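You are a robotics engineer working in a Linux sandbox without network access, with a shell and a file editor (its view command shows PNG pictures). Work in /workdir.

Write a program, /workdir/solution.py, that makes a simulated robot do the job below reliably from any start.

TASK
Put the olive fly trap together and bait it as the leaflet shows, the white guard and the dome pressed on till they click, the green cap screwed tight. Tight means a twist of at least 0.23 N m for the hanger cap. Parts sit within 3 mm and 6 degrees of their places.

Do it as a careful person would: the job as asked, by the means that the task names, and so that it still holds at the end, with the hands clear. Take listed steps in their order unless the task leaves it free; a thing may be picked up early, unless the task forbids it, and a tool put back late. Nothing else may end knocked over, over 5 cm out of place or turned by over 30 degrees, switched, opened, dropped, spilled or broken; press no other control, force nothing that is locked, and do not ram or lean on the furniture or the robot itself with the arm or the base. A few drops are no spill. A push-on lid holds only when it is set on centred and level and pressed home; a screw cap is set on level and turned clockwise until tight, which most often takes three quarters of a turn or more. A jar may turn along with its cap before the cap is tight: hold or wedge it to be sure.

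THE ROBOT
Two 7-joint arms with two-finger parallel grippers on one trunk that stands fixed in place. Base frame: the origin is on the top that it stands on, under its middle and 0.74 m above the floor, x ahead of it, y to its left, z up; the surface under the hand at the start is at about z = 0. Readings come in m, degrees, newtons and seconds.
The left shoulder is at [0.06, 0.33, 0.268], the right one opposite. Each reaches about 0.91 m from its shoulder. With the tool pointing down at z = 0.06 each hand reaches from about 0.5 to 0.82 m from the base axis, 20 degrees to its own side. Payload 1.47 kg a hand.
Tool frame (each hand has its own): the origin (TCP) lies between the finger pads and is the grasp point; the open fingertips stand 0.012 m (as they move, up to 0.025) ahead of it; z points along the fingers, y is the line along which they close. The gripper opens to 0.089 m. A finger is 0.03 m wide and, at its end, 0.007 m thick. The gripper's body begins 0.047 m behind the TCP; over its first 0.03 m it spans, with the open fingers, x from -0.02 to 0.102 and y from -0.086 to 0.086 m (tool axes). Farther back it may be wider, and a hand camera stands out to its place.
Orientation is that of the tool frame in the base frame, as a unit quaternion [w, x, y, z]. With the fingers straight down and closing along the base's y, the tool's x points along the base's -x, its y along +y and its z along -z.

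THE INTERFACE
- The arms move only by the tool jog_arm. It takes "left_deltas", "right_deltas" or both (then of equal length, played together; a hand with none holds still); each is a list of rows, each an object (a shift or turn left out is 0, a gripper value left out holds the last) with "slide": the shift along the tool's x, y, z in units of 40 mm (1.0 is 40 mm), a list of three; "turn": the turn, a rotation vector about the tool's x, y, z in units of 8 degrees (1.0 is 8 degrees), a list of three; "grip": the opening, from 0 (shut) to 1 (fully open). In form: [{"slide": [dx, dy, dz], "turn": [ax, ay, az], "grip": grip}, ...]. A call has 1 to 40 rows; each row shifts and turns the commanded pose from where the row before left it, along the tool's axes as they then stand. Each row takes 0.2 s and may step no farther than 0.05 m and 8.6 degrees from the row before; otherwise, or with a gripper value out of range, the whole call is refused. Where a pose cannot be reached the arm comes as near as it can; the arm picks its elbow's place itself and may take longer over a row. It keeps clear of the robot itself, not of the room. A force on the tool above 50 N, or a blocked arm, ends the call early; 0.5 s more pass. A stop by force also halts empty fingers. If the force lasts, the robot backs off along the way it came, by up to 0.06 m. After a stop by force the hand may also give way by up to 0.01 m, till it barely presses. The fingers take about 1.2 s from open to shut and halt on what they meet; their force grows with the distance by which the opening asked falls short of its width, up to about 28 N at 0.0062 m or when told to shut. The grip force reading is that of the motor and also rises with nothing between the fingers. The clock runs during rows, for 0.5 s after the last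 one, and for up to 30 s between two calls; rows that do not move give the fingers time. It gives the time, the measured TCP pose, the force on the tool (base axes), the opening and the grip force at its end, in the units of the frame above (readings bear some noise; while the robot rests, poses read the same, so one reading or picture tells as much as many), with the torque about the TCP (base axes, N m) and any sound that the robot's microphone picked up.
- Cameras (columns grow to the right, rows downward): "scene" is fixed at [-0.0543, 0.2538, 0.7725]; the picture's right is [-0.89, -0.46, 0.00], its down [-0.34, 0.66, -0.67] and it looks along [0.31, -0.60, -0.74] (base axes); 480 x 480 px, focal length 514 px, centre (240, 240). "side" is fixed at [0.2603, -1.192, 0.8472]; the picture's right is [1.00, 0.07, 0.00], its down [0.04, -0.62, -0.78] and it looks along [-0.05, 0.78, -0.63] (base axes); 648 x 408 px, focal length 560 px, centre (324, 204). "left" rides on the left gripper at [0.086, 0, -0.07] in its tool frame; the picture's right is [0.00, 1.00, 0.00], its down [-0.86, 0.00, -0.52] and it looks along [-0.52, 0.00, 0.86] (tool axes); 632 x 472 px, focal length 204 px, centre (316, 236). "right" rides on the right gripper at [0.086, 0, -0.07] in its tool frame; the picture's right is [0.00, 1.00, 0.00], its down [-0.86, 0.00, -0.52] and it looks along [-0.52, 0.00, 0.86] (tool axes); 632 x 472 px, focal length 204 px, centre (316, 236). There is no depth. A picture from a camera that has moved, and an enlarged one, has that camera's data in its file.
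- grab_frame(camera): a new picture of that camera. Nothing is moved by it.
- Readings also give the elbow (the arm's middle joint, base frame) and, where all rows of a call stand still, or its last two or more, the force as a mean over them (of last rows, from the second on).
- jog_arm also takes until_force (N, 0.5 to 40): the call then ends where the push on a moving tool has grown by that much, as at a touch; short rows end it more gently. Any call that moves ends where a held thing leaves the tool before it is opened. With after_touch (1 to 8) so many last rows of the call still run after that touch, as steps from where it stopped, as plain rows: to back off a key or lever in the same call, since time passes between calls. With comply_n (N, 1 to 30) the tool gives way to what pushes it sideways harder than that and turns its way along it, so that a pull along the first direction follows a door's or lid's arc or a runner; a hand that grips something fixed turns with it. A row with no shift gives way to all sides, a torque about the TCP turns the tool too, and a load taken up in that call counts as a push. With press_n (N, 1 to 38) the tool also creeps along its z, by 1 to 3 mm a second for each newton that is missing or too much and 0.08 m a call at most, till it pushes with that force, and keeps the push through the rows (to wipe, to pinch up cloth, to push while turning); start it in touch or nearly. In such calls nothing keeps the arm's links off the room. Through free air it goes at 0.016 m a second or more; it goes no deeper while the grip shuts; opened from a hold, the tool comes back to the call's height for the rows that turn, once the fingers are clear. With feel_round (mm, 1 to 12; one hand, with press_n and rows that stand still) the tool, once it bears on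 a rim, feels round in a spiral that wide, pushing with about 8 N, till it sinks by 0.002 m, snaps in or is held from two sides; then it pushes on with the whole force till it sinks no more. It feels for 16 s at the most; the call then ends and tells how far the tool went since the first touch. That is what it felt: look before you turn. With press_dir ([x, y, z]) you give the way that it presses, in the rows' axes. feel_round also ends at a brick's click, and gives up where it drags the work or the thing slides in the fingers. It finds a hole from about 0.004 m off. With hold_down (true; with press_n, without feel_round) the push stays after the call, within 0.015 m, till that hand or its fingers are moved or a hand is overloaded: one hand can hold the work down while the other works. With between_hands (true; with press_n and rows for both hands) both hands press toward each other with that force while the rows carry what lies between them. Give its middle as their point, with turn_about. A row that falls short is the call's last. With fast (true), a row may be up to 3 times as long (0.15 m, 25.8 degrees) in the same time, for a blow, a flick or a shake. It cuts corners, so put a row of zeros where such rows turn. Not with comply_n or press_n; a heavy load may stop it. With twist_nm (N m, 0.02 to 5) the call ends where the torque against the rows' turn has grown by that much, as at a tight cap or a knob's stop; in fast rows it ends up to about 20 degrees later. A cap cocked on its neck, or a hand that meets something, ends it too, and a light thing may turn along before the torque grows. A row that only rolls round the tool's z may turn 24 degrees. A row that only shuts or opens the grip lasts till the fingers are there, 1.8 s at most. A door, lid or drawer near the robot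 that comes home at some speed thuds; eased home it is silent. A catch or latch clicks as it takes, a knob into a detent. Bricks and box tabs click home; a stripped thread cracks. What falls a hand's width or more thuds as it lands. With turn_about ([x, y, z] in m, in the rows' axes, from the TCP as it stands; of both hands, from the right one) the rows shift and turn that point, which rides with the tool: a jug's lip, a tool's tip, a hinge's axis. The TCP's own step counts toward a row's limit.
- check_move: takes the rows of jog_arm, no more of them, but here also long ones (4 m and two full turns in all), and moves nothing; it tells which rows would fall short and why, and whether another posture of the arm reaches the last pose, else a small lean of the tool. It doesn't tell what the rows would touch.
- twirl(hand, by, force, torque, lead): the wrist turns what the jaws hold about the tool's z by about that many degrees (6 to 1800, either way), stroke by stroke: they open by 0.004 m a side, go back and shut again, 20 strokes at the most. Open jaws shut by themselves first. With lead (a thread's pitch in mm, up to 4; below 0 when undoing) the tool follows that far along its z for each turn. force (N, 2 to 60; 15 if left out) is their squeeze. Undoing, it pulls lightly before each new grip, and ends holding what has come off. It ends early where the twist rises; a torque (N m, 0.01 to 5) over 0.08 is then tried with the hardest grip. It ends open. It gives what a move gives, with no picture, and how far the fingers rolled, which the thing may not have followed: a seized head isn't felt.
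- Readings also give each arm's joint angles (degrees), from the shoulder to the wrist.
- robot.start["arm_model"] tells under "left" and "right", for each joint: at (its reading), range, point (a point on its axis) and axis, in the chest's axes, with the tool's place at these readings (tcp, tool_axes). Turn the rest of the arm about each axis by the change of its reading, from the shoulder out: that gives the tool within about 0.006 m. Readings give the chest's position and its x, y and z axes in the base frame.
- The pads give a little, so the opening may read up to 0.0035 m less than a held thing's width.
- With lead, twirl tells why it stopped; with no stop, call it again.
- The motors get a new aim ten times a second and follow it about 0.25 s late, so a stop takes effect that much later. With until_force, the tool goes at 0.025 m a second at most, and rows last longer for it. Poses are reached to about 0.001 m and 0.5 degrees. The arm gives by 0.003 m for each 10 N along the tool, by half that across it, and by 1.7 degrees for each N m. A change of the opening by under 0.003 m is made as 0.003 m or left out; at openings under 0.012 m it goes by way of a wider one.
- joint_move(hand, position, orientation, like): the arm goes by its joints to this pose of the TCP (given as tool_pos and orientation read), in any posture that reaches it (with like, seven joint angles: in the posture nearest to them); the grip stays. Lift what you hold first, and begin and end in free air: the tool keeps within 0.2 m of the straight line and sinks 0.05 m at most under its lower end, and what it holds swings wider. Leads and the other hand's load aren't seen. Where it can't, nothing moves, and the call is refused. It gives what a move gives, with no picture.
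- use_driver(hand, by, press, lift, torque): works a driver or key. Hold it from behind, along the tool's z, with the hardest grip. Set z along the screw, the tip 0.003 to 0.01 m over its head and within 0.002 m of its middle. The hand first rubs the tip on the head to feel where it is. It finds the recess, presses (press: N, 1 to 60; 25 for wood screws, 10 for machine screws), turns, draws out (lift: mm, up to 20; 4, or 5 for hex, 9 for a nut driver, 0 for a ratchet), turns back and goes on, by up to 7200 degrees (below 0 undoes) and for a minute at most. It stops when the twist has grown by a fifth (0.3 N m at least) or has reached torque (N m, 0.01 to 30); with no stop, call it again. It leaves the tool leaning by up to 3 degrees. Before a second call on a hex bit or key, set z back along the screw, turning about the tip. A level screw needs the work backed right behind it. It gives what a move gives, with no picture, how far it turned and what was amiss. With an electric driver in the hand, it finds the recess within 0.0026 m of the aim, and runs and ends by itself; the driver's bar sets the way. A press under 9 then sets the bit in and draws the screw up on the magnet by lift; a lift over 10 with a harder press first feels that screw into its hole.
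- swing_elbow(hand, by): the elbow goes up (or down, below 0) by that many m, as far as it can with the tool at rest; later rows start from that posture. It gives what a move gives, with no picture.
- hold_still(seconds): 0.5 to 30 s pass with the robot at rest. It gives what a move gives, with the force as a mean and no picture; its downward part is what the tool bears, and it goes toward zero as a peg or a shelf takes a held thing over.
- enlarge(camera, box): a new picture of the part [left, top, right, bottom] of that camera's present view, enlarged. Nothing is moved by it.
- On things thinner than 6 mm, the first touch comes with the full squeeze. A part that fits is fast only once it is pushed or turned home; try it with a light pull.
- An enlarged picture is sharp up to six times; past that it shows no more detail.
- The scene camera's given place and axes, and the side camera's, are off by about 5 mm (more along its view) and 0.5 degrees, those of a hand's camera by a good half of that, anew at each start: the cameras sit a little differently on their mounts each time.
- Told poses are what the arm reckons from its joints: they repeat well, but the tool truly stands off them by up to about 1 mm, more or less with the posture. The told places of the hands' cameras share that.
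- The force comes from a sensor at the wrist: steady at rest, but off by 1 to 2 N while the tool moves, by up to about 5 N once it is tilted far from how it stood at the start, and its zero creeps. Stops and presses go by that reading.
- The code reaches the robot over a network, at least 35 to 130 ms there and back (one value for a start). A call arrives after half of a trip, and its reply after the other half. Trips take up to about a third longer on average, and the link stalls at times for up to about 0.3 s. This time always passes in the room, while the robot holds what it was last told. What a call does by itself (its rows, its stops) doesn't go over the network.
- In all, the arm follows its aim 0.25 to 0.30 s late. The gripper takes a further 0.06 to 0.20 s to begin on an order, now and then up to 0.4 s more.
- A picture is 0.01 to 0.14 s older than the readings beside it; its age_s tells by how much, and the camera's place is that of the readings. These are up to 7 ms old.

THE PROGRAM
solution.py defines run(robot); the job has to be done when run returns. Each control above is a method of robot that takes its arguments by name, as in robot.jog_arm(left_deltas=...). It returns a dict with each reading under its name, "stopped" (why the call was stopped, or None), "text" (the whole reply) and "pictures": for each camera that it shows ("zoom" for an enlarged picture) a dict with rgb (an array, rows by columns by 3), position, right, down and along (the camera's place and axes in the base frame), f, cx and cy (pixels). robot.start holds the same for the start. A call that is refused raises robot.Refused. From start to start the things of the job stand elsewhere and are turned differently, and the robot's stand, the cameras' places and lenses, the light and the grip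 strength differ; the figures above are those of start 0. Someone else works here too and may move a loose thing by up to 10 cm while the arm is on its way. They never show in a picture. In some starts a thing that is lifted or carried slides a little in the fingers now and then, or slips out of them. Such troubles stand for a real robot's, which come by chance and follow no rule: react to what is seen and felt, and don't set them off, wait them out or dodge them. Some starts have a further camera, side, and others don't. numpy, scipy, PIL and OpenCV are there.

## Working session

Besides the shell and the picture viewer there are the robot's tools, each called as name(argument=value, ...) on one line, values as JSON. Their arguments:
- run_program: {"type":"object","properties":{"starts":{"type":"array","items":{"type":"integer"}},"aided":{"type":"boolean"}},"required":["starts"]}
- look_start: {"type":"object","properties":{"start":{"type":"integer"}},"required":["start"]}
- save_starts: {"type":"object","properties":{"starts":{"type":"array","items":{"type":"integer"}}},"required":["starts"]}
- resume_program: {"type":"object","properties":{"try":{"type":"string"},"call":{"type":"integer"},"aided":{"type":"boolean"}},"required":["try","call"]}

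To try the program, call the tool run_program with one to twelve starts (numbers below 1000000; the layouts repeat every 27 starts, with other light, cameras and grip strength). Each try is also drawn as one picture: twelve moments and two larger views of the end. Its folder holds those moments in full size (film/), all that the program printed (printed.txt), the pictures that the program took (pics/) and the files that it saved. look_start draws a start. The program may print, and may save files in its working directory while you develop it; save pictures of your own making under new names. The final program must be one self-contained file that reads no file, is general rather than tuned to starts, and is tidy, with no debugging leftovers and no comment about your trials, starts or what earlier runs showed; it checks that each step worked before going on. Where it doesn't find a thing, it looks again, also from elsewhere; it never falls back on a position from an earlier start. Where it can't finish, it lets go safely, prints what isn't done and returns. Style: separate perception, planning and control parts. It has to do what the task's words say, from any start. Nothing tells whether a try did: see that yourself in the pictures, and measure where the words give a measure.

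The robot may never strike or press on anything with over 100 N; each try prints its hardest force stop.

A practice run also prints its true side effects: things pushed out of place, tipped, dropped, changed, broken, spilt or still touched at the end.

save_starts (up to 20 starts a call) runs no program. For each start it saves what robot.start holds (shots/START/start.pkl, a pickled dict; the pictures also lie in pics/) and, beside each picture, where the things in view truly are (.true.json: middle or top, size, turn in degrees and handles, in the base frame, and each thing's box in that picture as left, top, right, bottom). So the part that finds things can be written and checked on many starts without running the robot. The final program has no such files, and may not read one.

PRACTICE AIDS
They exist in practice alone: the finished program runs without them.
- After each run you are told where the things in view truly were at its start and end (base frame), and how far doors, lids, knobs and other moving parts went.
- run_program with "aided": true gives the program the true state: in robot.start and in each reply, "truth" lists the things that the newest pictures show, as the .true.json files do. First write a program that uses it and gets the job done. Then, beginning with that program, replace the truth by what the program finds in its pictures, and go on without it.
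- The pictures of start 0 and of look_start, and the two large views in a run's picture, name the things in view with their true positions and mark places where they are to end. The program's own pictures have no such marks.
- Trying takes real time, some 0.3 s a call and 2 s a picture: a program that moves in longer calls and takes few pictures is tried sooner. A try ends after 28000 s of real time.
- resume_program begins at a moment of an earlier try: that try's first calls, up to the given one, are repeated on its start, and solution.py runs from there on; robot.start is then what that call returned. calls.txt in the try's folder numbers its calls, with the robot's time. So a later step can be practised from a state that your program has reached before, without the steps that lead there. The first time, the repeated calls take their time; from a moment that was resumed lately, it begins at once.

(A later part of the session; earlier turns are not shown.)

```bash
cd /workdir && ls && wc -l src/*.py dev/truth_eyes.py dev/trace.py && cat mk_truth.sh && cat src/a_geometry.py src/b_things.py
```

```text
dev
mk_truth.sh
mont.py
pics
rect.py
runs
shots
show.sh
solution.py
src
start0
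t1.py
t2.py
tru.py
v
  200 src/a_geometry.py
  135 src/b_things.py
  332 src/d_planning.py
  133 src/e_control.py
  395 src/f_job.py
   75 dev/truth_eyes.py
   32 dev/trace.py
 1302 total
cat src/a_geometry.py src/b_things.py src/d_planning.py src/e_control.py src/f_job.py dev/truth_eyes.py dev/trace.py > solution.py
"""Puts the olive fly trap together: tablets, bee guard, dome, lure cage, scent lure, hanger cap.

Parts of this file: geometry (what the things and the robot look like), perception (where
things are), planning (how to get there), control (moving and feeling), and the job itself.
Lengths are in metres and angles in degrees unless a name says otherwise.
"""
from collections import namedtuple

import cv2
import numpy as np
from scipy import ndimage
from scipy.spatial.transform import Rotation

# ======================================================================================
# Geometry
# ======================================================================================

HANDS = ("left", "right")
UP = np.array([0.0, 0.0, 1.0])
FULL_OPENING = 0.089
HAND_CAMERA = np.array([0.086, 0.0, -0.07])


class Setback(Exception):
    """Something did not go as planned; the step can be tried again."""


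class Trouble(Exception):
    """A step cannot be done."""


def unit(v):
    v = np.asarray(v, float)
    return v / np.maximum(np.linalg.norm(v, axis=-1, keepdims=True), 1e-12)


def turn(axis, degrees):
    return Rotation.from_rotvec(unit(axis) * np.radians(degrees)).as_matrix()


def angle_between(a, b):
    return float(np.degrees(np.arccos(np.clip(unit(a) @ unit(b), -1.0, 1.0))))


def wrap(degrees, period=360.0):
    return (degrees + period / 2) % period - period / 2


def heading(v):
    return float(np.degrees(np.arctan2(v[1], v[0])))


def level_direction(degrees):
    return np.array([np.cos(np.radians(degrees)), np.sin(np.radians(degrees)), 0.0])


def pose(position, axes):
    frame = np.eye(4)
    frame[:3, :3], frame[:3, 3] = axes, position
    return frame


def carry(frame, points):
    return np.asarray(points) @ frame[:3, :3].T + frame[:3, 3]


def shifted(frame, shift):
    return pose(frame[:3, 3] + shift, frame[:3, :3])


def tool_axes(yaw, lean=0.0):
    """Fingers down, the camera on the side opposite to `yaw`; a positive lean lowers the camera."""
    return turn(UP, yaw) @ np.diag([-1.0, 1.0, -1.0]) @ turn([0, 1, 0], -lean)


def attitude(tool):
    """The yaw and lean of a tool pose, as `tool_axes` takes them."""
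    yaw = heading(tool[:3, 1]) - 90
    return yaw, float(np.degrees(np.arctan2(tool[:3, 2] @ level_direction(yaw), -tool[2, 2])))


def apart(a, b):
    """The level distance between two poses."""
    return float(np.linalg.norm(a[:2, 3] - b[:2, 3]))


def axes_along(axis):
    """Some right-handed axes whose z is `axis`."""
    z = unit(axis)
    x = unit(np.cross([0.0, 1.0, 0.0] if abs(z[1]) < 0.8 else [1.0, 0.0, 0.0], z))
    return np.column_stack([x, np.cross(z, x), z])


def fingertip_reach(opening):
    """How far the fingertips stand ahead of the TCP; they swing forward as they shut."""
    return float(np.sqrt(0.0547 ** 2 - (opening / 2 - 0.0095) ** 2) - 0.0297)


def gripper_spheres(opening):
    """The gripper as spheres (x, y, z, radius) in the tool frame."""
    tip, half = fingertip_reach(opening), opening / 2
    spheres = []
    for side in (-1, 1):
        spheres += [(x, side * (half + 0.0033), tip - z, 0.0035)
                    for x in (-0.0125, -0.004, 0.004, 0.0125) for z in (0.0035, 0.012, 0.022, 0.035)]
        spheres += [(x, side * (half + 0.008), tip - z, 0.005) for x in (-0.004, 0.004) for z in (0.014, 0.024, 0.034)]
        spheres += [(0, side * (half + 0.010), tip - 0.048, 0.014), (0, side * (half + 0.025), tip - 0.062, 0.013),
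                    (0, side * (0.044 + 0.72 * half), -0.050 - 0.45 * half, 0.012)]
        spheres += [(0.005, side * 0.026, -0.075, 0.030), (0.005, side * 0.020, -0.108, 0.036)]
    spheres += [(0.005, 0, -0.075, 0.028), (0, 0, -0.145, 0.045), (-0.043, 0, -0.093, 0.021), (-0.043, 0, -0.115, 0.021),
                (0.092, 0, -0.083, 0.021), (0.062, 0, -0.108, 0.014)]
    return np.array(spheres)


class Arm:
    """Kinematics of one arm, for many postures at once."""

    def __init__(self, model, chest):
        self.at = np.array(model["at"], float)
        self.low, self.high = np.array(model["range"], float).T
        self.points = carry(chest, model["point"])
        self.axes = unit(np.array(model["axis"]) @ chest[:3, :3].T)
        x, _, z = np.array(model["tool_axes"]) @ chest[:3, :3].T
        y = unit(np.cross(z, x))
        self.tool = pose(carry(chest, model["tcp"]), np.column_stack([np.cross(y, unit(z)), y, unit(z)]))
        self.shoulder = self.points[0]
        self.sense = float(np.sign(self.axes[0, 2]))
        self._skew = np.array([np.cross(np.eye(3), axis) for axis in self.axes])
        self._links, self._centres, self.radii = self._link_spheres()

    def _link_spheres(self):
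        p, a = self.points, self.sense * self.axes
        forearm = unit(a[4] * np.sign(a[4] @ (p[4] - p[3])))
        tool_z = self.tool[:3, 2]
        table = [(0, p[0] - 0.09 * UP, 0.050), (0, p[0] - 0.03 * UP - 0.02 * a[1], 0.058), (0, p[0] - 0.015 * a[1], 0.058),
                 (1, p[0] + 0.06 * a[1], 0.058), (1, 0.7 * p[0] + 0.3 * p[2] + 0.05 * a[1], 0.055),
                 (1, 0.45 * p[0] + 0.55 * p[2] + 0.01 * a[1], 0.052), (2, 0.2 * p[0] + 0.8 * p[2], 0.055),
                 (2, p[3] + 0.01 * a[3], 0.058), (3, p[3] - 0.06 * a[3], 0.055),
                 (3, p[4] - 0.27 * forearm - 0.04 * a[3], 0.060), (3, p[4] - 0.21 * forearm, 0.052),
                 (4, p[4] - 0.14 * forearm, 0.052), (4, p[4] - 0.07 * forearm, 0.065),
                 (4, p[4] + 0.04 * a[5], 0.052), (4, p[4] - 0.04 * a[5], 0.052),
                 (5, p[6] - 0.095 * tool_z, 0.050), (5, p[6] - 0.04 * tool_z, 0.046)]
        links, centres, radii = zip(*table)
        return np.array(links), np.array(centres), np.array(radii)

    def _chain(self, postures):
        angles = np.radians(np.atleast_2d(postures) - self.at)[..., None, None]
        turns = np.eye(3) + np.sin(angles) * self._skew + (1 - np.cos(angles)) * (self._skew @ self._skew)
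        chain = np.tile(np.eye(4), turns.shape[:2] + (1, 1))
        chain[..., :3, :3] = turns
        chain[..., :3, 3] = self.points - np.einsum("njab,jb->nja", turns, self.points)
        for joint in range(1, 7):
            chain[:, joint] = chain[:, joint - 1] @ chain[:, joint]
        return chain

    def tool_poses(self, postures):
        return self._chain(postures)[:, 6] @ self.tool

    def link_centres(self, postures):
        chain = self._chain(postures)[:, self._links]
        return np.einsum("nkab,kb->nka", chain[..., :3, :3], self._centres) + chain[..., :3, 3]

    def solve(self, goals, seeds, rounds=30):
        """Postures near the seeds that reach the goals, and whether each does. Joint 3 is kept still."""
        q = np.array(np.broadcast_to(seeds, (len(goals), 7)), float)
        weights = np.array([1, 1, 0.02, 1, 1, 1, 1.0])
        for _ in range(rounds + 1):
            chain = self._chain(q)
            tool = chain[:, 6] @ self.tool
            shift = goals[:, :3, 3] - tool[:, :3, 3]
            twist = Rotation.from_matrix(goals[:, :3, :3] @ tool[:, :3, :3].transpose(0, 2, 1)).as_rotvec()
            error = np.concatenate([shift, 0.2 * twist], axis=1)
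            reached = np.linalg.norm(error, axis=1) < 3e-4
            if reached.all():
                break
            axes = np.einsum("njab,jb->nja", chain[..., :3, :3], self.axes)
            points = np.einsum("njab,jb->nja", chain[..., :3, :3], self.points) + chain[..., :3, 3]
            slopes = np.concatenate([np.cross(axes, tool[:, None, :3, 3] - points), 0.2 * axes], axis=2) * weights[:, None]
            normal = slopes.transpose(0, 2, 1) @ slopes + 1e-4 * np.eye(6)
            step = np.degrees(weights * (slopes @ np.linalg.solve(normal, error[..., None]))[..., 0])
            q += step * np.minimum(1.0, 25.0 / np.maximum(np.abs(step).max(axis=1, keepdims=True), 1e-9))
        return q, reached

    def upright_postures(self, goals):
        """Postures with the elbow on top that reach the goals, and whether each does."""
        wrists = goals[:, :3, 3] - 0.25 * goals[:, :3, 2] - self.shoulder
        seeds = np.tile([0.0, -30.0, 0.0, 125.0, 0.0, 85.0, 0.0], (len(goals), 1))
        seeds[:, 0] = self.sense * np.degrees(np.arctan2(wrists[:, 1], wrists[:, 0]))
        offset = self.tool_poses(seeds)[:, :3, :3].transpose(0, 2, 1) @ goals[:, :3, :3]
        roll = np.degrees(np.arctan2(offset[:, 1, 0] - offset[:, 0, 1], offset[:, 0, 0] + offset[:, 1, 1]))
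        seeds[:, 6] = roll * np.sign(self.axes[6] @ self.tool[:3, 2])
        q, reached = self.solve(goals, seeds, rounds=40)
        q[:, [0, 4, 6]] = wrap(q[:, [0, 4, 6]])
        return q, reached

    def slack(self, postures):
        """The least distance of each joint from the ends of its range."""
        return np.minimum(postures - self.low, self.high - postures)




class Shape:
    """A round part. All sizes are given in mm; heights count from its lower end.

    section: its outline (radius, height), from the axis below round to the axis above.
    hull: the same for keeping clear of it, where that differs.
    grip: the radius at which it is taken from above, and the height of the fingertips then.
    waist: the radius and height at which it is taken when it lies on its side.
    """

    def __init__(self, name, colour, section, grip, waist, hull=None, lying_tilt=90.0, reversible=False):
        self.name, self.colour, self.lying_tilt, self.reversible = name, colour, lying_tilt, reversible
        self.section = np.array(section) / 1000
        self.hull = np.array(hull or section) / 1000
        self.grip_radius, self.grip_height = np.array(grip) / 1000
        self.waist_radius, self.waist_height = np.array(waist) / 1000
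        self.radius, self.height = self.section.max(axis=0)
        self.top = self.hull[:, 1].max()
        self.middle = np.array([0.0, 0.0, self.height / 2])
        self.extent = float(np.linalg.norm(self.hull - self.middle[1:], axis=1).max())
        around = np.radians(np.arange(0, 360, 22.5 if self.radius > 0.03 else 45))
        self.skin = np.array([(r * np.cos(a), r * np.sin(a), z) for r, z in self.hull[1:-1] for a in around])

    def distance(self, points, outline):
        """Signed distance of points, given in the part's own frame, from one of its outlines."""
        flat = np.stack([np.hypot(points[..., 0], points[..., 1]), points[..., 2]], axis=-1)[..., None, :]
        starts, spans = outline[:-1], np.diff(outline, axis=0)
        offsets = flat - starts
        share = np.clip((offsets * spans).sum(-1) / (spans ** 2).sum(-1), 0, 1)
        distance = np.linalg.norm(offsets - share[..., None] * spans, axis=-1).min(-1)
        level = (starts[:, 1] > flat[..., 1]) != (outline[1:, 1] > flat[..., 1])
        within = (offsets[..., 0] * spans[:, 1] - offsets[..., 1] * spans[:, 0]) * spans[:, 1] < 0
        return np.where((level & within).sum(-1) % 2 == 1, -distance, distance)

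    def resting(self, place, axis):
        """The frame of the part on the table with its middle over `place`."""
        axis = unit(axis)
        lowest = (self.section[:, 1] * axis[2] - self.section[:, 0] * np.hypot(axis[0], axis[1])).min()
        origin = np.array([place[0], place[1], 0.0]) - self.height / 2 * axis
        return pose([origin[0], origin[1], -lowest], axes_along(axis))


BASE = Shape("base", "yellow", [(0, 0), (59, 0), (63, 42), (60, 42), (56, 4), (24.5, 4), (16.5, 42), (0, 42)],
             grip=(17.5, 34), waist=(17.5, 38))
TABLET = Shape("tablet", "brown", [(0, 0), (10.5, 0), (10.5, 20), (0, 20)],
               grip=(10.5, 13), waist=(10.5, 13), reversible=True)
GUARD = Shape("bee guard", "white", [(0, 0), (21, 0), (21, 14), (0, 14)], grip=(21, 3), waist=(21, 7))
DOME = Shape("dome", "clear", [(0, 0), (68, 0), (68, 9), (63, 11), (56.5, 62), (47, 75), (19.3, 89), (19.3, 108), (0, 108)],
             grip=(19.3, 91), waist=(19.3, 101))
CAGE = Shape("lure cage", "green", [(0, 0), (13, 0), (13, 34), (18, 34), (18, 37), (13, 37), (13, 47), (0, 47)],
             grip=(13, 38.5), waist=(18, 35.5), lying_tilt=81.6)
LURE = Shape("scent lure", "red", [(0, 0), (8, 0), (8, 52), (0, 52)], grip=(8, 34), waist=(8, 36), reversible=True)
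CAP = Shape("hanger cap", "green", [(0, 0), (25, 0), (25, 43), (0, 43)], grip=(25, 12), waist=(25, 24),
            hull=[(0, 0), (25, 0), (25, 43), (13, 43), (13, 58), (6, 65), (0, 65)])

RING_SEAT = 0.041


class Thing:
    """A part and where it is believed to be. `seat` is its frame on the base once it is mounted."""

    def __init__(self, shape):
        self.shape = shape
        self.frame = self.seat = self.last_place = None

    @property
    def middle(self):
        return carry(self.frame, self.shape.middle)

    @property
    def tilt(self):
        return angle_between(self.frame[:3, 2], UP)

    def distance(self, points, within=0.05, seen=False):
        """Distance of points from the thing: exact up to `within`, a lower bound beyond."""
        distance = np.linalg.norm(points - self.middle, axis=-1) - self.shape.extent
        near = distance < within
        local = (points[near] - self.frame[:3, 3]) @ self.frame[:3, :3]
        distance[near] = self.shape.distance(local, self.shape.section if seen else self.shape.hull)
        return distance


class World:
    """The parts, and the leaflet and boxes that stand behind them."""

    ACROSS = np.arange(-0.9, 0.9, 0.01)
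    LEAFLET_HEIGHT, LEAFLET_LEAN, BOX_HEIGHT = 0.28, np.radians(24), 0.08

    def __init__(self):
        self.base = Thing(BASE)
        self.tablets = [Thing(TABLET), Thing(TABLET)]
        self.guard, self.dome, self.cage, self.lure, self.cap = map(Thing, (GUARD, DOME, CAGE, LURE, CAP))
        self.things = [self.base, self.dome, self.cap, self.cage, self.lure, self.guard, *self.tablets]
        self.leaflet_front = np.full(len(self.ACROSS), np.inf)
        self.box_front = np.full(len(self.ACROSS), np.inf)

    def known(self, skip=()):
        return [thing for thing in self.things if thing.frame is not None and thing not in skip]

    def trap(self):
        """The base and all that is mounted on it."""
        return [self.base] + [thing for thing in self.things if thing.seat is not None]

    def move_base(self, frame):
        self.base.frame = frame
        for thing in self.trap()[1:]:
            thing.frame = frame @ thing.seat

    def backdrop_gap(self, points, sideways=0.05):
        """Distance of points from the leaflet and the boxes, both taken as `sideways` wider than they are."""
        column = np.clip(np.round((points[..., 1] - self.ACROSS[0]) / 0.01).astype(int), 0, len(self.ACROSS) - 1)
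        leaflet, boxes = (ndimage.minimum_filter1d(front, 1 + 2 * round(sideways / 0.01))[column] - points[..., 0]
                          for front in (self.leaflet_front, self.box_front))
        z = points[..., 2]
        leaflet = leaflet * np.cos(self.LEAFLET_LEAN) + z * np.sin(self.LEAFLET_LEAN)
        return np.minimum(np.maximum(leaflet, z - self.LEAFLET_HEIGHT), np.maximum(boxes, z - self.BOX_HEIGHT))

    def gap(self, points, skip=(), within=0.05):
        """Distance of points from all that stands on the table."""
        gap = self.backdrop_gap(points)
        for thing in self.known(skip):
            gap = np.minimum(gap, thing.distance(points, within))
        return gap


def stand_spheres(arms):
    """The fixed parts of the robot as spheres: the camera mast and the columns under the arms."""
    spheres = [(0, 0, z, 0.053) for z in (0.0, 0.03, 0.06)]
    spheres += [(x, y, 0.1, 0.02) for x in np.arange(-0.1, 0.07, 0.02) for y in (-0.02, 0.02)]
    spheres += [(-0.005 - 0.26 * (z - 0.11), 0, z, 0.025) for z in np.arange(0.12, 0.66, 0.03)]
    for arm in arms.values():
        x, y = arm.shoulder[:2]
        spheres += [(x, y, -0.01, 0.066)] + [(x, y, z, 0.05) for z in (0.04, 0.08, 0.12, 0.16)]
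    return np.array(spheres)
```

```bash
cd /workdir && cat src/d_planning.py
```

```text
# ======================================================================================
# Planning
# ======================================================================================

Grasp = namedtuple("Grasp", "cost hand tool width opening")
Load = namedtuple("Load", "thing hold width")  # hold: the thing's frame in the tool frame

YAWS = np.arange(0.0, 360.0, 15.0)
WRIST_SPHERES = np.array([(0, 0, -0.19, 0.05), (0, 0, -0.25, 0.06)])
ROLL_LIMIT = 122.0
TRAVEL_HEIGHT = 0.20
TABLET_OFFSET = 0.0045


def penalty(room, least, plenty):
    """0 with plenty of room, rising to 1 at the least that will do, and infinite below that."""
    return np.where(room < least, np.inf, np.clip((plenty - room) / (plenty - least), 0, 1) ** 2)


def raised(frames, height):
    frames = np.array(frames)
    frames[..., 2, 3] += height
    return frames


def at_height(frame, z):
    return raised(frame, z - frame[2, 3])


def upright_lean(hold):
    """The lean of the tool at which a held thing stands upright."""
    return float(np.degrees(np.arctan2(-hold[0, 2], -hold[2, 2])))


def tool_for(hold, origin, yaw, lean):
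    """The tool pose that puts the origin of a held thing at `origin`."""
    axes = tool_axes(yaw, lean)
    return pose(origin - axes @ hold[:3, 3], axes)


def hold_of(thing, tool):
    """A thing's frame in the tool frame once the jaws have centred it."""
    seen = np.linalg.inv(tool) @ thing.frame
    axis = unit(seen[:3, 2] * [1, 0, 1])
    if thing.shape.reversible and axis[2] > 0:
        axis = -axis
    return pose(carry(seen, thing.shape.middle) * [1, 0, 1] - thing.shape.height / 2 * axis, axes_along(axis))


def follow_thing(tool, was, thing):
    """A tool pose at a thing, moved along with the thing from the frame where it was."""
    before = carry(was, thing.shape.middle)
    spin = wrap(heading(thing.frame[:3, 2]) - heading(was[:3, 2]), 180) if 45 < thing.tilt < 135 else 0.0
    return pose(thing.middle + turn(UP, spin) @ (tool[:3, 3] - before), turn(UP, spin) @ tool[:3, :3])


class Planner:
    """Chooses hands, grasps and ways that are in reach and keep clear of everything."""

    def __init__(self, arms, world):
        self.arms, self.world = arms, world
        self.stand = stand_spheres(arms)
        self._others = {}
        for hand, other in zip(HANDS, HANDS[::-1]):
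            rest = self.lookouts(other)[0]
            links = arms[other].link_centres(self.posture(other, rest))[0]
            gripper = gripper_spheres(FULL_OPENING)
            gripper = gripper[gripper[:, 3] > 0.012]
            self._others[hand] = np.vstack([self.stand, np.column_stack([links, arms[other].radii]),
                                            np.column_stack([carry(rest, gripper[:, :3]), gripper[:, 3]])])

    def around(self, hand, bearing, radius, z, lean=0.0):
        """A tool pose at a bearing from the shoulder (positive: away from the other arm), its camera outward."""
        shoulder = self.arms[hand].shoulder
        bearing *= np.sign(shoulder[1])
        return pose([*(shoulder + radius * level_direction(bearing))[:2], z], tool_axes(bearing + 180, lean))

    def lookouts(self, hand):
        """Poses from which a hand's camera overlooks its half of the table. The first is its place of rest."""
        return [self.around(hand, 70, 0.28, 0.35), self.around(hand, 5, 0.28, 0.35), self.around(hand, -50, 0.36, 0.35)]

    def further_lookouts(self, hand):
        """Poses for looking into the corners that the usual ones leave out."""
        return [self.around(hand, bearing, radius, 0.3, lean)
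                for bearing, radius, lean in ((-75, 0.3, 10), (-25, 0.42, -15), (35, 0.42, -15), (95, 0.3, 10))]

    def posture(self, hand, tool):
        return self.arms[hand].upright_postures(tool[None])[0][0]

    # ---- how good a pose is ----

    @staticmethod
    def body(opening, load=None):
        """The hand, and what it holds, as spheres in the tool frame."""
        spheres = [gripper_spheres(opening), WRIST_SPHERES]
        if load:
            skin = carry(load.hold, load.thing.shape.skin)
            spheres.append(np.column_stack([skin, np.zeros(len(skin))]))
        return np.vstack(spheres)

    @staticmethod
    def _placed(tools, spheres):
        return np.einsum("nab,kb->nka", tools[:, :3, :3], spheres[:, :3]) + tools[:, None, :3, 3]

    @staticmethod
    def _gap_between(centres, radii, spheres):
        squares = (centres ** 2).sum(-1)[..., None] + (spheres[:, :3] ** 2).sum(-1) - 2 * centres @ spheres[:, :3].T
        return ((np.sqrt(np.abs(squares)) - spheres[:, 3]).min(-1) - radii).min(-1)

    def room(self, tools, spheres, skip=()):
        """The least distance of the spheres from the things on the table and from the robot's stand."""
        centres, radii = self._placed(tools, spheres), 1.1 * spheres[:, 3]
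        return np.minimum((self.world.gap(centres, skip, 0.08) - radii).min(-1), self._gap_between(centres, radii, self.stand))

    def headroom(self, tools, spheres):
        """The least distance of the spheres from the table."""
        return (self._placed(tools, spheres)[..., 2] - spheres[:, 3]).min(-1)

    def strain(self, hand, tools, roll_limit=ROLL_LIMIT):
        """How awkward each pose is for the arm; infinite where it cannot take it."""
        arm = self.arms[hand]
        postures, reached = arm.upright_postures(tools)
        links = arm.link_centres(postures)
        gripper = gripper_spheres(0.05)
        gripper = gripper[gripper[:, 3] > 0.012]
        outer = np.concatenate([links[:, -6:], self._placed(tools, gripper)], axis=1)
        radii = np.concatenate([arm.radii[-6:], gripper[:, 3]])
        own = (np.linalg.norm(outer[:, :, None] - links[:, None, :6], axis=-1) - radii[:, None] - arm.radii[:6]).min(axis=(1, 2))
        gap = np.minimum(own, self._gap_between(outer, radii, self._others[hand]))
        cost = (penalty(arm.slack(postures)[:, :6].min(axis=1), 2, 20) + penalty(postures[:, 3], 28, 60)
                + penalty(roll_limit - np.abs(postures[:, 6]), 0, 50) + 2 * penalty(gap, 0.0, 0.06))
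        return np.where(reached, cost, np.inf)

    def _descent_cost(self, hand, tools, opening, skip, rise=0.06):
        """How good it is to come straight down to each pose. Where the hand has no room, the arm is not asked."""
        spheres = self.body(opening)
        room = np.min([self.room(raised(tools, up), spheres, skip) for up in (0, rise / 2, rise)], axis=0)
        cost = 3 * penalty(room, 0.002, 0.025) + penalty(self.headroom(tools, spheres[spheres[:, 3] > 0.01]), 0.003, 0.012)
        for up in (0, rise):
            open_ones = np.isfinite(cost)
            if open_ones.any():
                cost[open_ones] += self.strain(hand, raised(tools[open_ones], up)) / 2
        return cost

    # ---- grasps ----

    def _grasps(self, thing, tools, width, extra):
        """Those of the tool poses that will do as grasps, the best first. `extra` holds further costs for each hand."""
        grasps, tools = [], np.array(tools)
        for spare, cramped in ((0.018, 0.0), (0.008, 0.7)):
            opening = width + spare
            free = self.headroom(tools, self.body(width)) > 0.0002
            free &= self.room(tools, self.body(opening)[self.body(opening)[:, 3] > 0.01]) > 0.002
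            for hand in HANDS:
                if free.any() and np.isfinite(extra[hand]).any():
                    cost = self._descent_cost(hand, tools[free], opening, [thing]) + extra[hand][free] + cramped
                    grasps += [Grasp(c, hand, tool, width, opening)
                               for c, tool in zip(cost, tools[free]) if np.isfinite(c)]
        return sorted(grasps, key=lambda grasp: grasp.cost)

    def seating_grasps(self, thing, seat):
        """Grasps from above with which the same hand can put an upright thing on its seat."""
        shape = thing.shape
        if thing.tilt > 20:
            return []
        width = 2 * shape.grip_radius
        tools, extra = [], {hand: [] for hand in HANDS}
        for offset in (TABLET_OFFSET, -TABLET_OFFSET) if shape is TABLET else (0.0,):
            hold = pose([offset, 0, shape.grip_height + fingertip_reach(width)], tool_axes(0))
            tools += [tool_for(hold, thing.frame[:3, 3], yaw, 0) for yaw in YAWS]
            for hand in HANDS:
                placings = self.placings(hand, Load(thing, hold, width), seat)
                extra[hand] += [placings[0][0] if placings else np.inf] * len(YAWS)
        return self._grasps(thing, tools, width, {hand: np.array(costs) for hand, costs in extra.items()})

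    def staging_grasps(self, thing):
        """Grasps with which a thing can be stood upright somewhere else on the table."""
        shape = thing.shape
        if thing.tilt < 20:
            width, spot = 2 * shape.grip_radius, (shape.grip_height + shape.height) / 2
            attitudes = [(yaw, lean) for yaw in YAWS for lean in (-40, -20, 0, 20)]
            axes = [thing.frame[:3, 2]]
        else:
            width, spot = 2 * shape.waist_radius, shape.waist_height
            axes = [thing.frame[:3, 2]] + [-thing.frame[:3, 2]] * shape.reversible
            yaws = YAWS if thing.tilt > 160 else [heading(axes[0]), heading(axes[0]) + 180]
            attitudes = [(yaw, lean) for yaw in yaws for lean in (-58, -50, -42, -30, -15, 0, 15, 28, 34, 40)]
        tools, costs = [], []
        for axis in axes:
            point = thing.middle + (spot - shape.height / 2) * axis
            for yaw, lean in attitudes:
                choice = self._pad_spot(shape, point, axis, tool_axes(yaw, lean), width, spot)
                if choice:
                    tools.append(choice[1])
                    costs.append(choice[0] + abs(lean) / 60)
        if not tools:
            return []
        return self._grasps(thing, tools, width, {hand: np.array(costs) for hand in HANDS})

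    @staticmethod
    def _pad_spot(shape, point, axis, axes, width, height):
        """Where between the pads to have a point on a thing's axis: (cost, tool pose), or None.

        The pads must stay off the table, now and once the thing has been turned upright.
        """
        along = axes.T @ axis
        lean = float(np.degrees(np.arctan2(-along[0], -along[2])))
        final = np.clip(lean, -58, 40)
        short = abs(lean - final)
        if short > (90 if shape is GUARD else 22 if shape is TABLET else 0):
            return None
        tip, choices = fingertip_reach(width), []
        corners = np.array([(-0.016, 0, tip), (0.016, 0, tip)])
        keep_above = shape.grip_height if abs(axis[2]) > 0.9 and shape in (DOME, CAGE) else -1.0
        for x in np.arange(-0.011, 0.0111, 0.001):
            for depth in np.arange(0.003, 0.022, 0.001):
                spot = np.array([x, 0, tip - depth])
                lowest = point[2] + ((corners - spot) @ axes[2]).min()
                clear = height + ((corners - spot) @ tool_axes(0, final)[2]).min()
                fall = max(0.0, 0.0015 - clear)
                if lowest > max(0.0016, keep_above) and fall < (0.008 if shape in (TABLET, GUARD) else 0.0005):
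                    cover = min(0.016 - abs(x), depth)
                    choices.append((2 * max(0.0, 1 - cover / 0.012) ** 2 + 100 * fall + short / 30, spot))
        if not choices:
            return None
        cost, spot = min(choices, key=lambda choice: choice[0])
        return cost, pose(point - axes @ spot, axes)

    # ---- where to put things ----

    def placings(self, hand, load, seat):
        """Tool poses that put a held thing on its seat, as (cost, pose), the best first."""
        shape, hold = load.thing.shape, load.hold
        lean = upright_lean(hold)
        origin = (self.world.base.frame @ seat)[:3, 3]
        tips = (np.linalg.inv(hold) @ [0, 0, fingertip_reach(load.width), 1])[:3]
        if abs(lean) > 10 or tips[2] < shape.grip_height - 0.005 or np.hypot(*tips[:2]) > 0.011:
            return []
        yaws = YAWS
        if shape is TABLET:
            offset = -(tool_axes(0, lean) @ (hold[:3, 3] - [0, 0, fingertip_reach(load.width)]))[0]
            if abs(abs(offset) - TABLET_OFFSET) > 0.0016 + 0.1 * (tips[2] - shape.grip_height) or abs(lean) > 6:
                return []
            yaws = [heading(origin - self.world.base.frame[:3, 3]) + (180 if offset > 0 else 0)]
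        tools = np.array([tool_for(hold, origin, yaw, lean) for yaw in yaws])
        cost = self._descent_cost(hand, tools, load.width + 0.01, [load.thing] + self.world.trap())
        return [(cost[i], tools[i]) for i in np.argsort(cost) if np.isfinite(cost[i])]

    def set_downs(self, hand, load, near):
        """Tool poses that stand a held thing on a free spot of the table, as (cost, pose), the best first.

        The spots are those from which a hand that reaches the trap can take it again with ease.
        """
        shape = load.thing.shape
        spots = np.array([(x, y, 0.0) for x in np.arange(0.12, 0.5, 0.025) for y in np.arange(-0.65, 0.66, 0.025)])
        handy = np.zeros(len(spots), bool)
        for arm in self.arms.values():
            radii = np.linalg.norm((spots - arm.shoulder)[:, :2], axis=1)
            if 0.19 < np.linalg.norm((self.world.base.middle - arm.shoulder)[:2]) < 0.7:
                handy |= (radii > 0.23) & (radii < 0.62)
        probes = spots + [0, 0, 0.02]
        free = np.minimum(self.world.gap(probes, [load.thing], 0.2), self._gap_between(probes[:, None], 0.03, self.stand)) - shape.radius
        spot_cost = np.where(handy, 1.5 * penalty(free, 0.02, 0.075) + 4 * np.linalg.norm((spots - near)[:, :2], axis=1), np.inf)
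        best = [i for i in np.argsort(spot_cost)[:90:3] if np.isfinite(spot_cost[i])]
        if not best:
            return []
        lean = np.clip(upright_lean(load.hold), -58, 40)
        lowest = self.headroom(pose([0, 0, 0], tool_axes(0, lean))[None], self.body(load.width, load))[0]
        tools = np.array([at_height(tool_for(load.hold, spots[i], yaw, lean), -lowest) for i in best for yaw in YAWS[::2]])
        cost = self._descent_cost(hand, tools, load.width + 0.012, [load.thing]) + np.repeat(spot_cost[best], len(YAWS[::2]))
        return [(cost[i], tools[i]) for i in np.argsort(cost) if np.isfinite(cost[i])]

    def viewpoints(self, hand, point, height, rolls=(0, 45, -45, 90, -90), back=0.0):
        """Poses with the fingers `height` above a point, or `back` beyond it as the camera sees it; the easiest first."""
        bearing = heading(point - self.arms[hand].shoulder)
        axes = [tool_axes(bearing + 180 + roll) for roll in rolls]
        tools = np.array([pose(point + height * UP - back * a[:, 0], a) for a in axes])
        cost = self.strain(hand, tools) + penalty(self.room(tools, self.body(FULL_OPENING)), 0.01, 0.03)
        return [tools[i] for i in np.argsort(cost, kind="stable") if np.isfinite(cost[i])]

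    def beside(self, hand, load, tool):
        """Poses next to one above the trap, from which the camera sees the base past the held dome."""
        shifts = [0.07 * (np.cos(a) * tool[:3, 0] + np.sin(a) * tool[:3, 1]) for a in np.radians([180, 140, -140, 100, -100])]
        tools = np.array([shifted(tool, shift * [1, 1, 0]) for shift in shifts])
        cost = self.strain(hand, tools) + penalty(self.room(tools, self.body(load.width, load), [load.thing]), 0.004, 0.01)
        return [tools[i] for i in np.argsort(cost + 0.1 * np.arange(len(cost))) if np.isfinite(cost[i])]

    def roll_range(self, hand, tool, skip):
        """How far the tool may be rolled from this pose: (back, on), clockwise from above counting as positive."""
        roll = wrap(attitude(tool)[0] - heading(tool[:3, 3] - self.arms[hand].shoulder) - 180)
        turns = np.arange(roll - 100, roll + 101, 10)
        tools = np.array([pose(tool[:3, 3], tool[:3, :3] @ turn(UP, degrees)) for degrees in turns])
        blocked = turns[~np.isfinite(self.strain(hand, tools)) | (self.room(tools, self.body(0.064), skip) < 0.008)]
        return max([turns[0] - 10, *blocked[blocked < 0]]) + 10, min([turns[-1] + 10, *blocked[blocked > 0]]) - 10

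    # ---- ways ----

    def route(self, hand, start, goal, opening, load=None):
        """Tool poses from start to goal: round the shoulder, over whatever is in the way. None if there is no way.

        An empty hand travels high. A load is kept as low as it can be, so that a slip does no harm.
        """
        shoulder = self.arms[hand].shoulder
        ends = []
        for tool in (start, goal):
            offset, (yaw, lean) = tool[:3, 3] - shoulder, attitude(tool)
            ends.append([heading(offset), np.hypot(*offset[:2]), wrap(yaw - heading(offset) - 180), lean])
        swing, stretch, roll, bow = np.abs(np.subtract(*ends))
        length = np.hypot(stretch, np.radians(swing) * (ends[0][1] + ends[1][1]) / 2)
        count = int(np.ceil(max(length / 0.02, (roll + swing) / 10, bow / 10, 1)))
        spheres, skip = self.body(opening, load), [load.thing] if load else []
        floor = 0.0 if load else min(TRAVEL_HEIGHT, max(start[2, 3], goal[2, 3])) if length < 0.03 else TRAVEL_HEIGHT
        heights = np.arange(0.02, 0.44, 0.012)
        share = np.linspace(0, 1, count + 1)[:, None]
        for bulge in (0.0, 0.6, 1.0):
            steps = (1 - share) * ends[0] + share * ends[1]
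            steps[:, 1] += bulge * np.sin(np.pi * share[:, 0]) * (0.38 - steps[:, 1])
            tools = np.array([pose([*(shoulder + radius * level_direction(bearing))[:2], 0], tool_axes(bearing + 180 + spin, lean))
                              for bearing, radius, spin, lean in steps])
            needed = np.maximum(0.012 - self.headroom(tools, spheres), floor)
            room = np.array([self.room(raised(tools, z), spheres, skip) if z > floor - 0.02 else np.full(len(tools), 1.0) for z in heights])
            cramped = room < np.minimum(0.018, room[heights > floor].max(axis=0) - 0.001)
            needed = ndimage.maximum_filter1d(np.maximum(needed, (cramped * (heights[:, None] + 0.012)).max(axis=0)), 3)
            needed[[0, -1]] = np.maximum(needed[[0, -1]], [start[2, 3], goal[2, 3]])
            needed = np.minimum(np.maximum.accumulate(needed), np.maximum.accumulate(needed[::-1])[::-1])
            index = np.arange(len(needed))
            tools[:, 2, 3] = (needed - 0.03 * np.abs(index - index[:, None])).max(axis=1)
            if np.isfinite(self.strain(hand, tools[1:], 175)).all() and self.room(tools[1:], spheres, skip).min() > 0.002:
                return [*tools, goal]
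        return None
```

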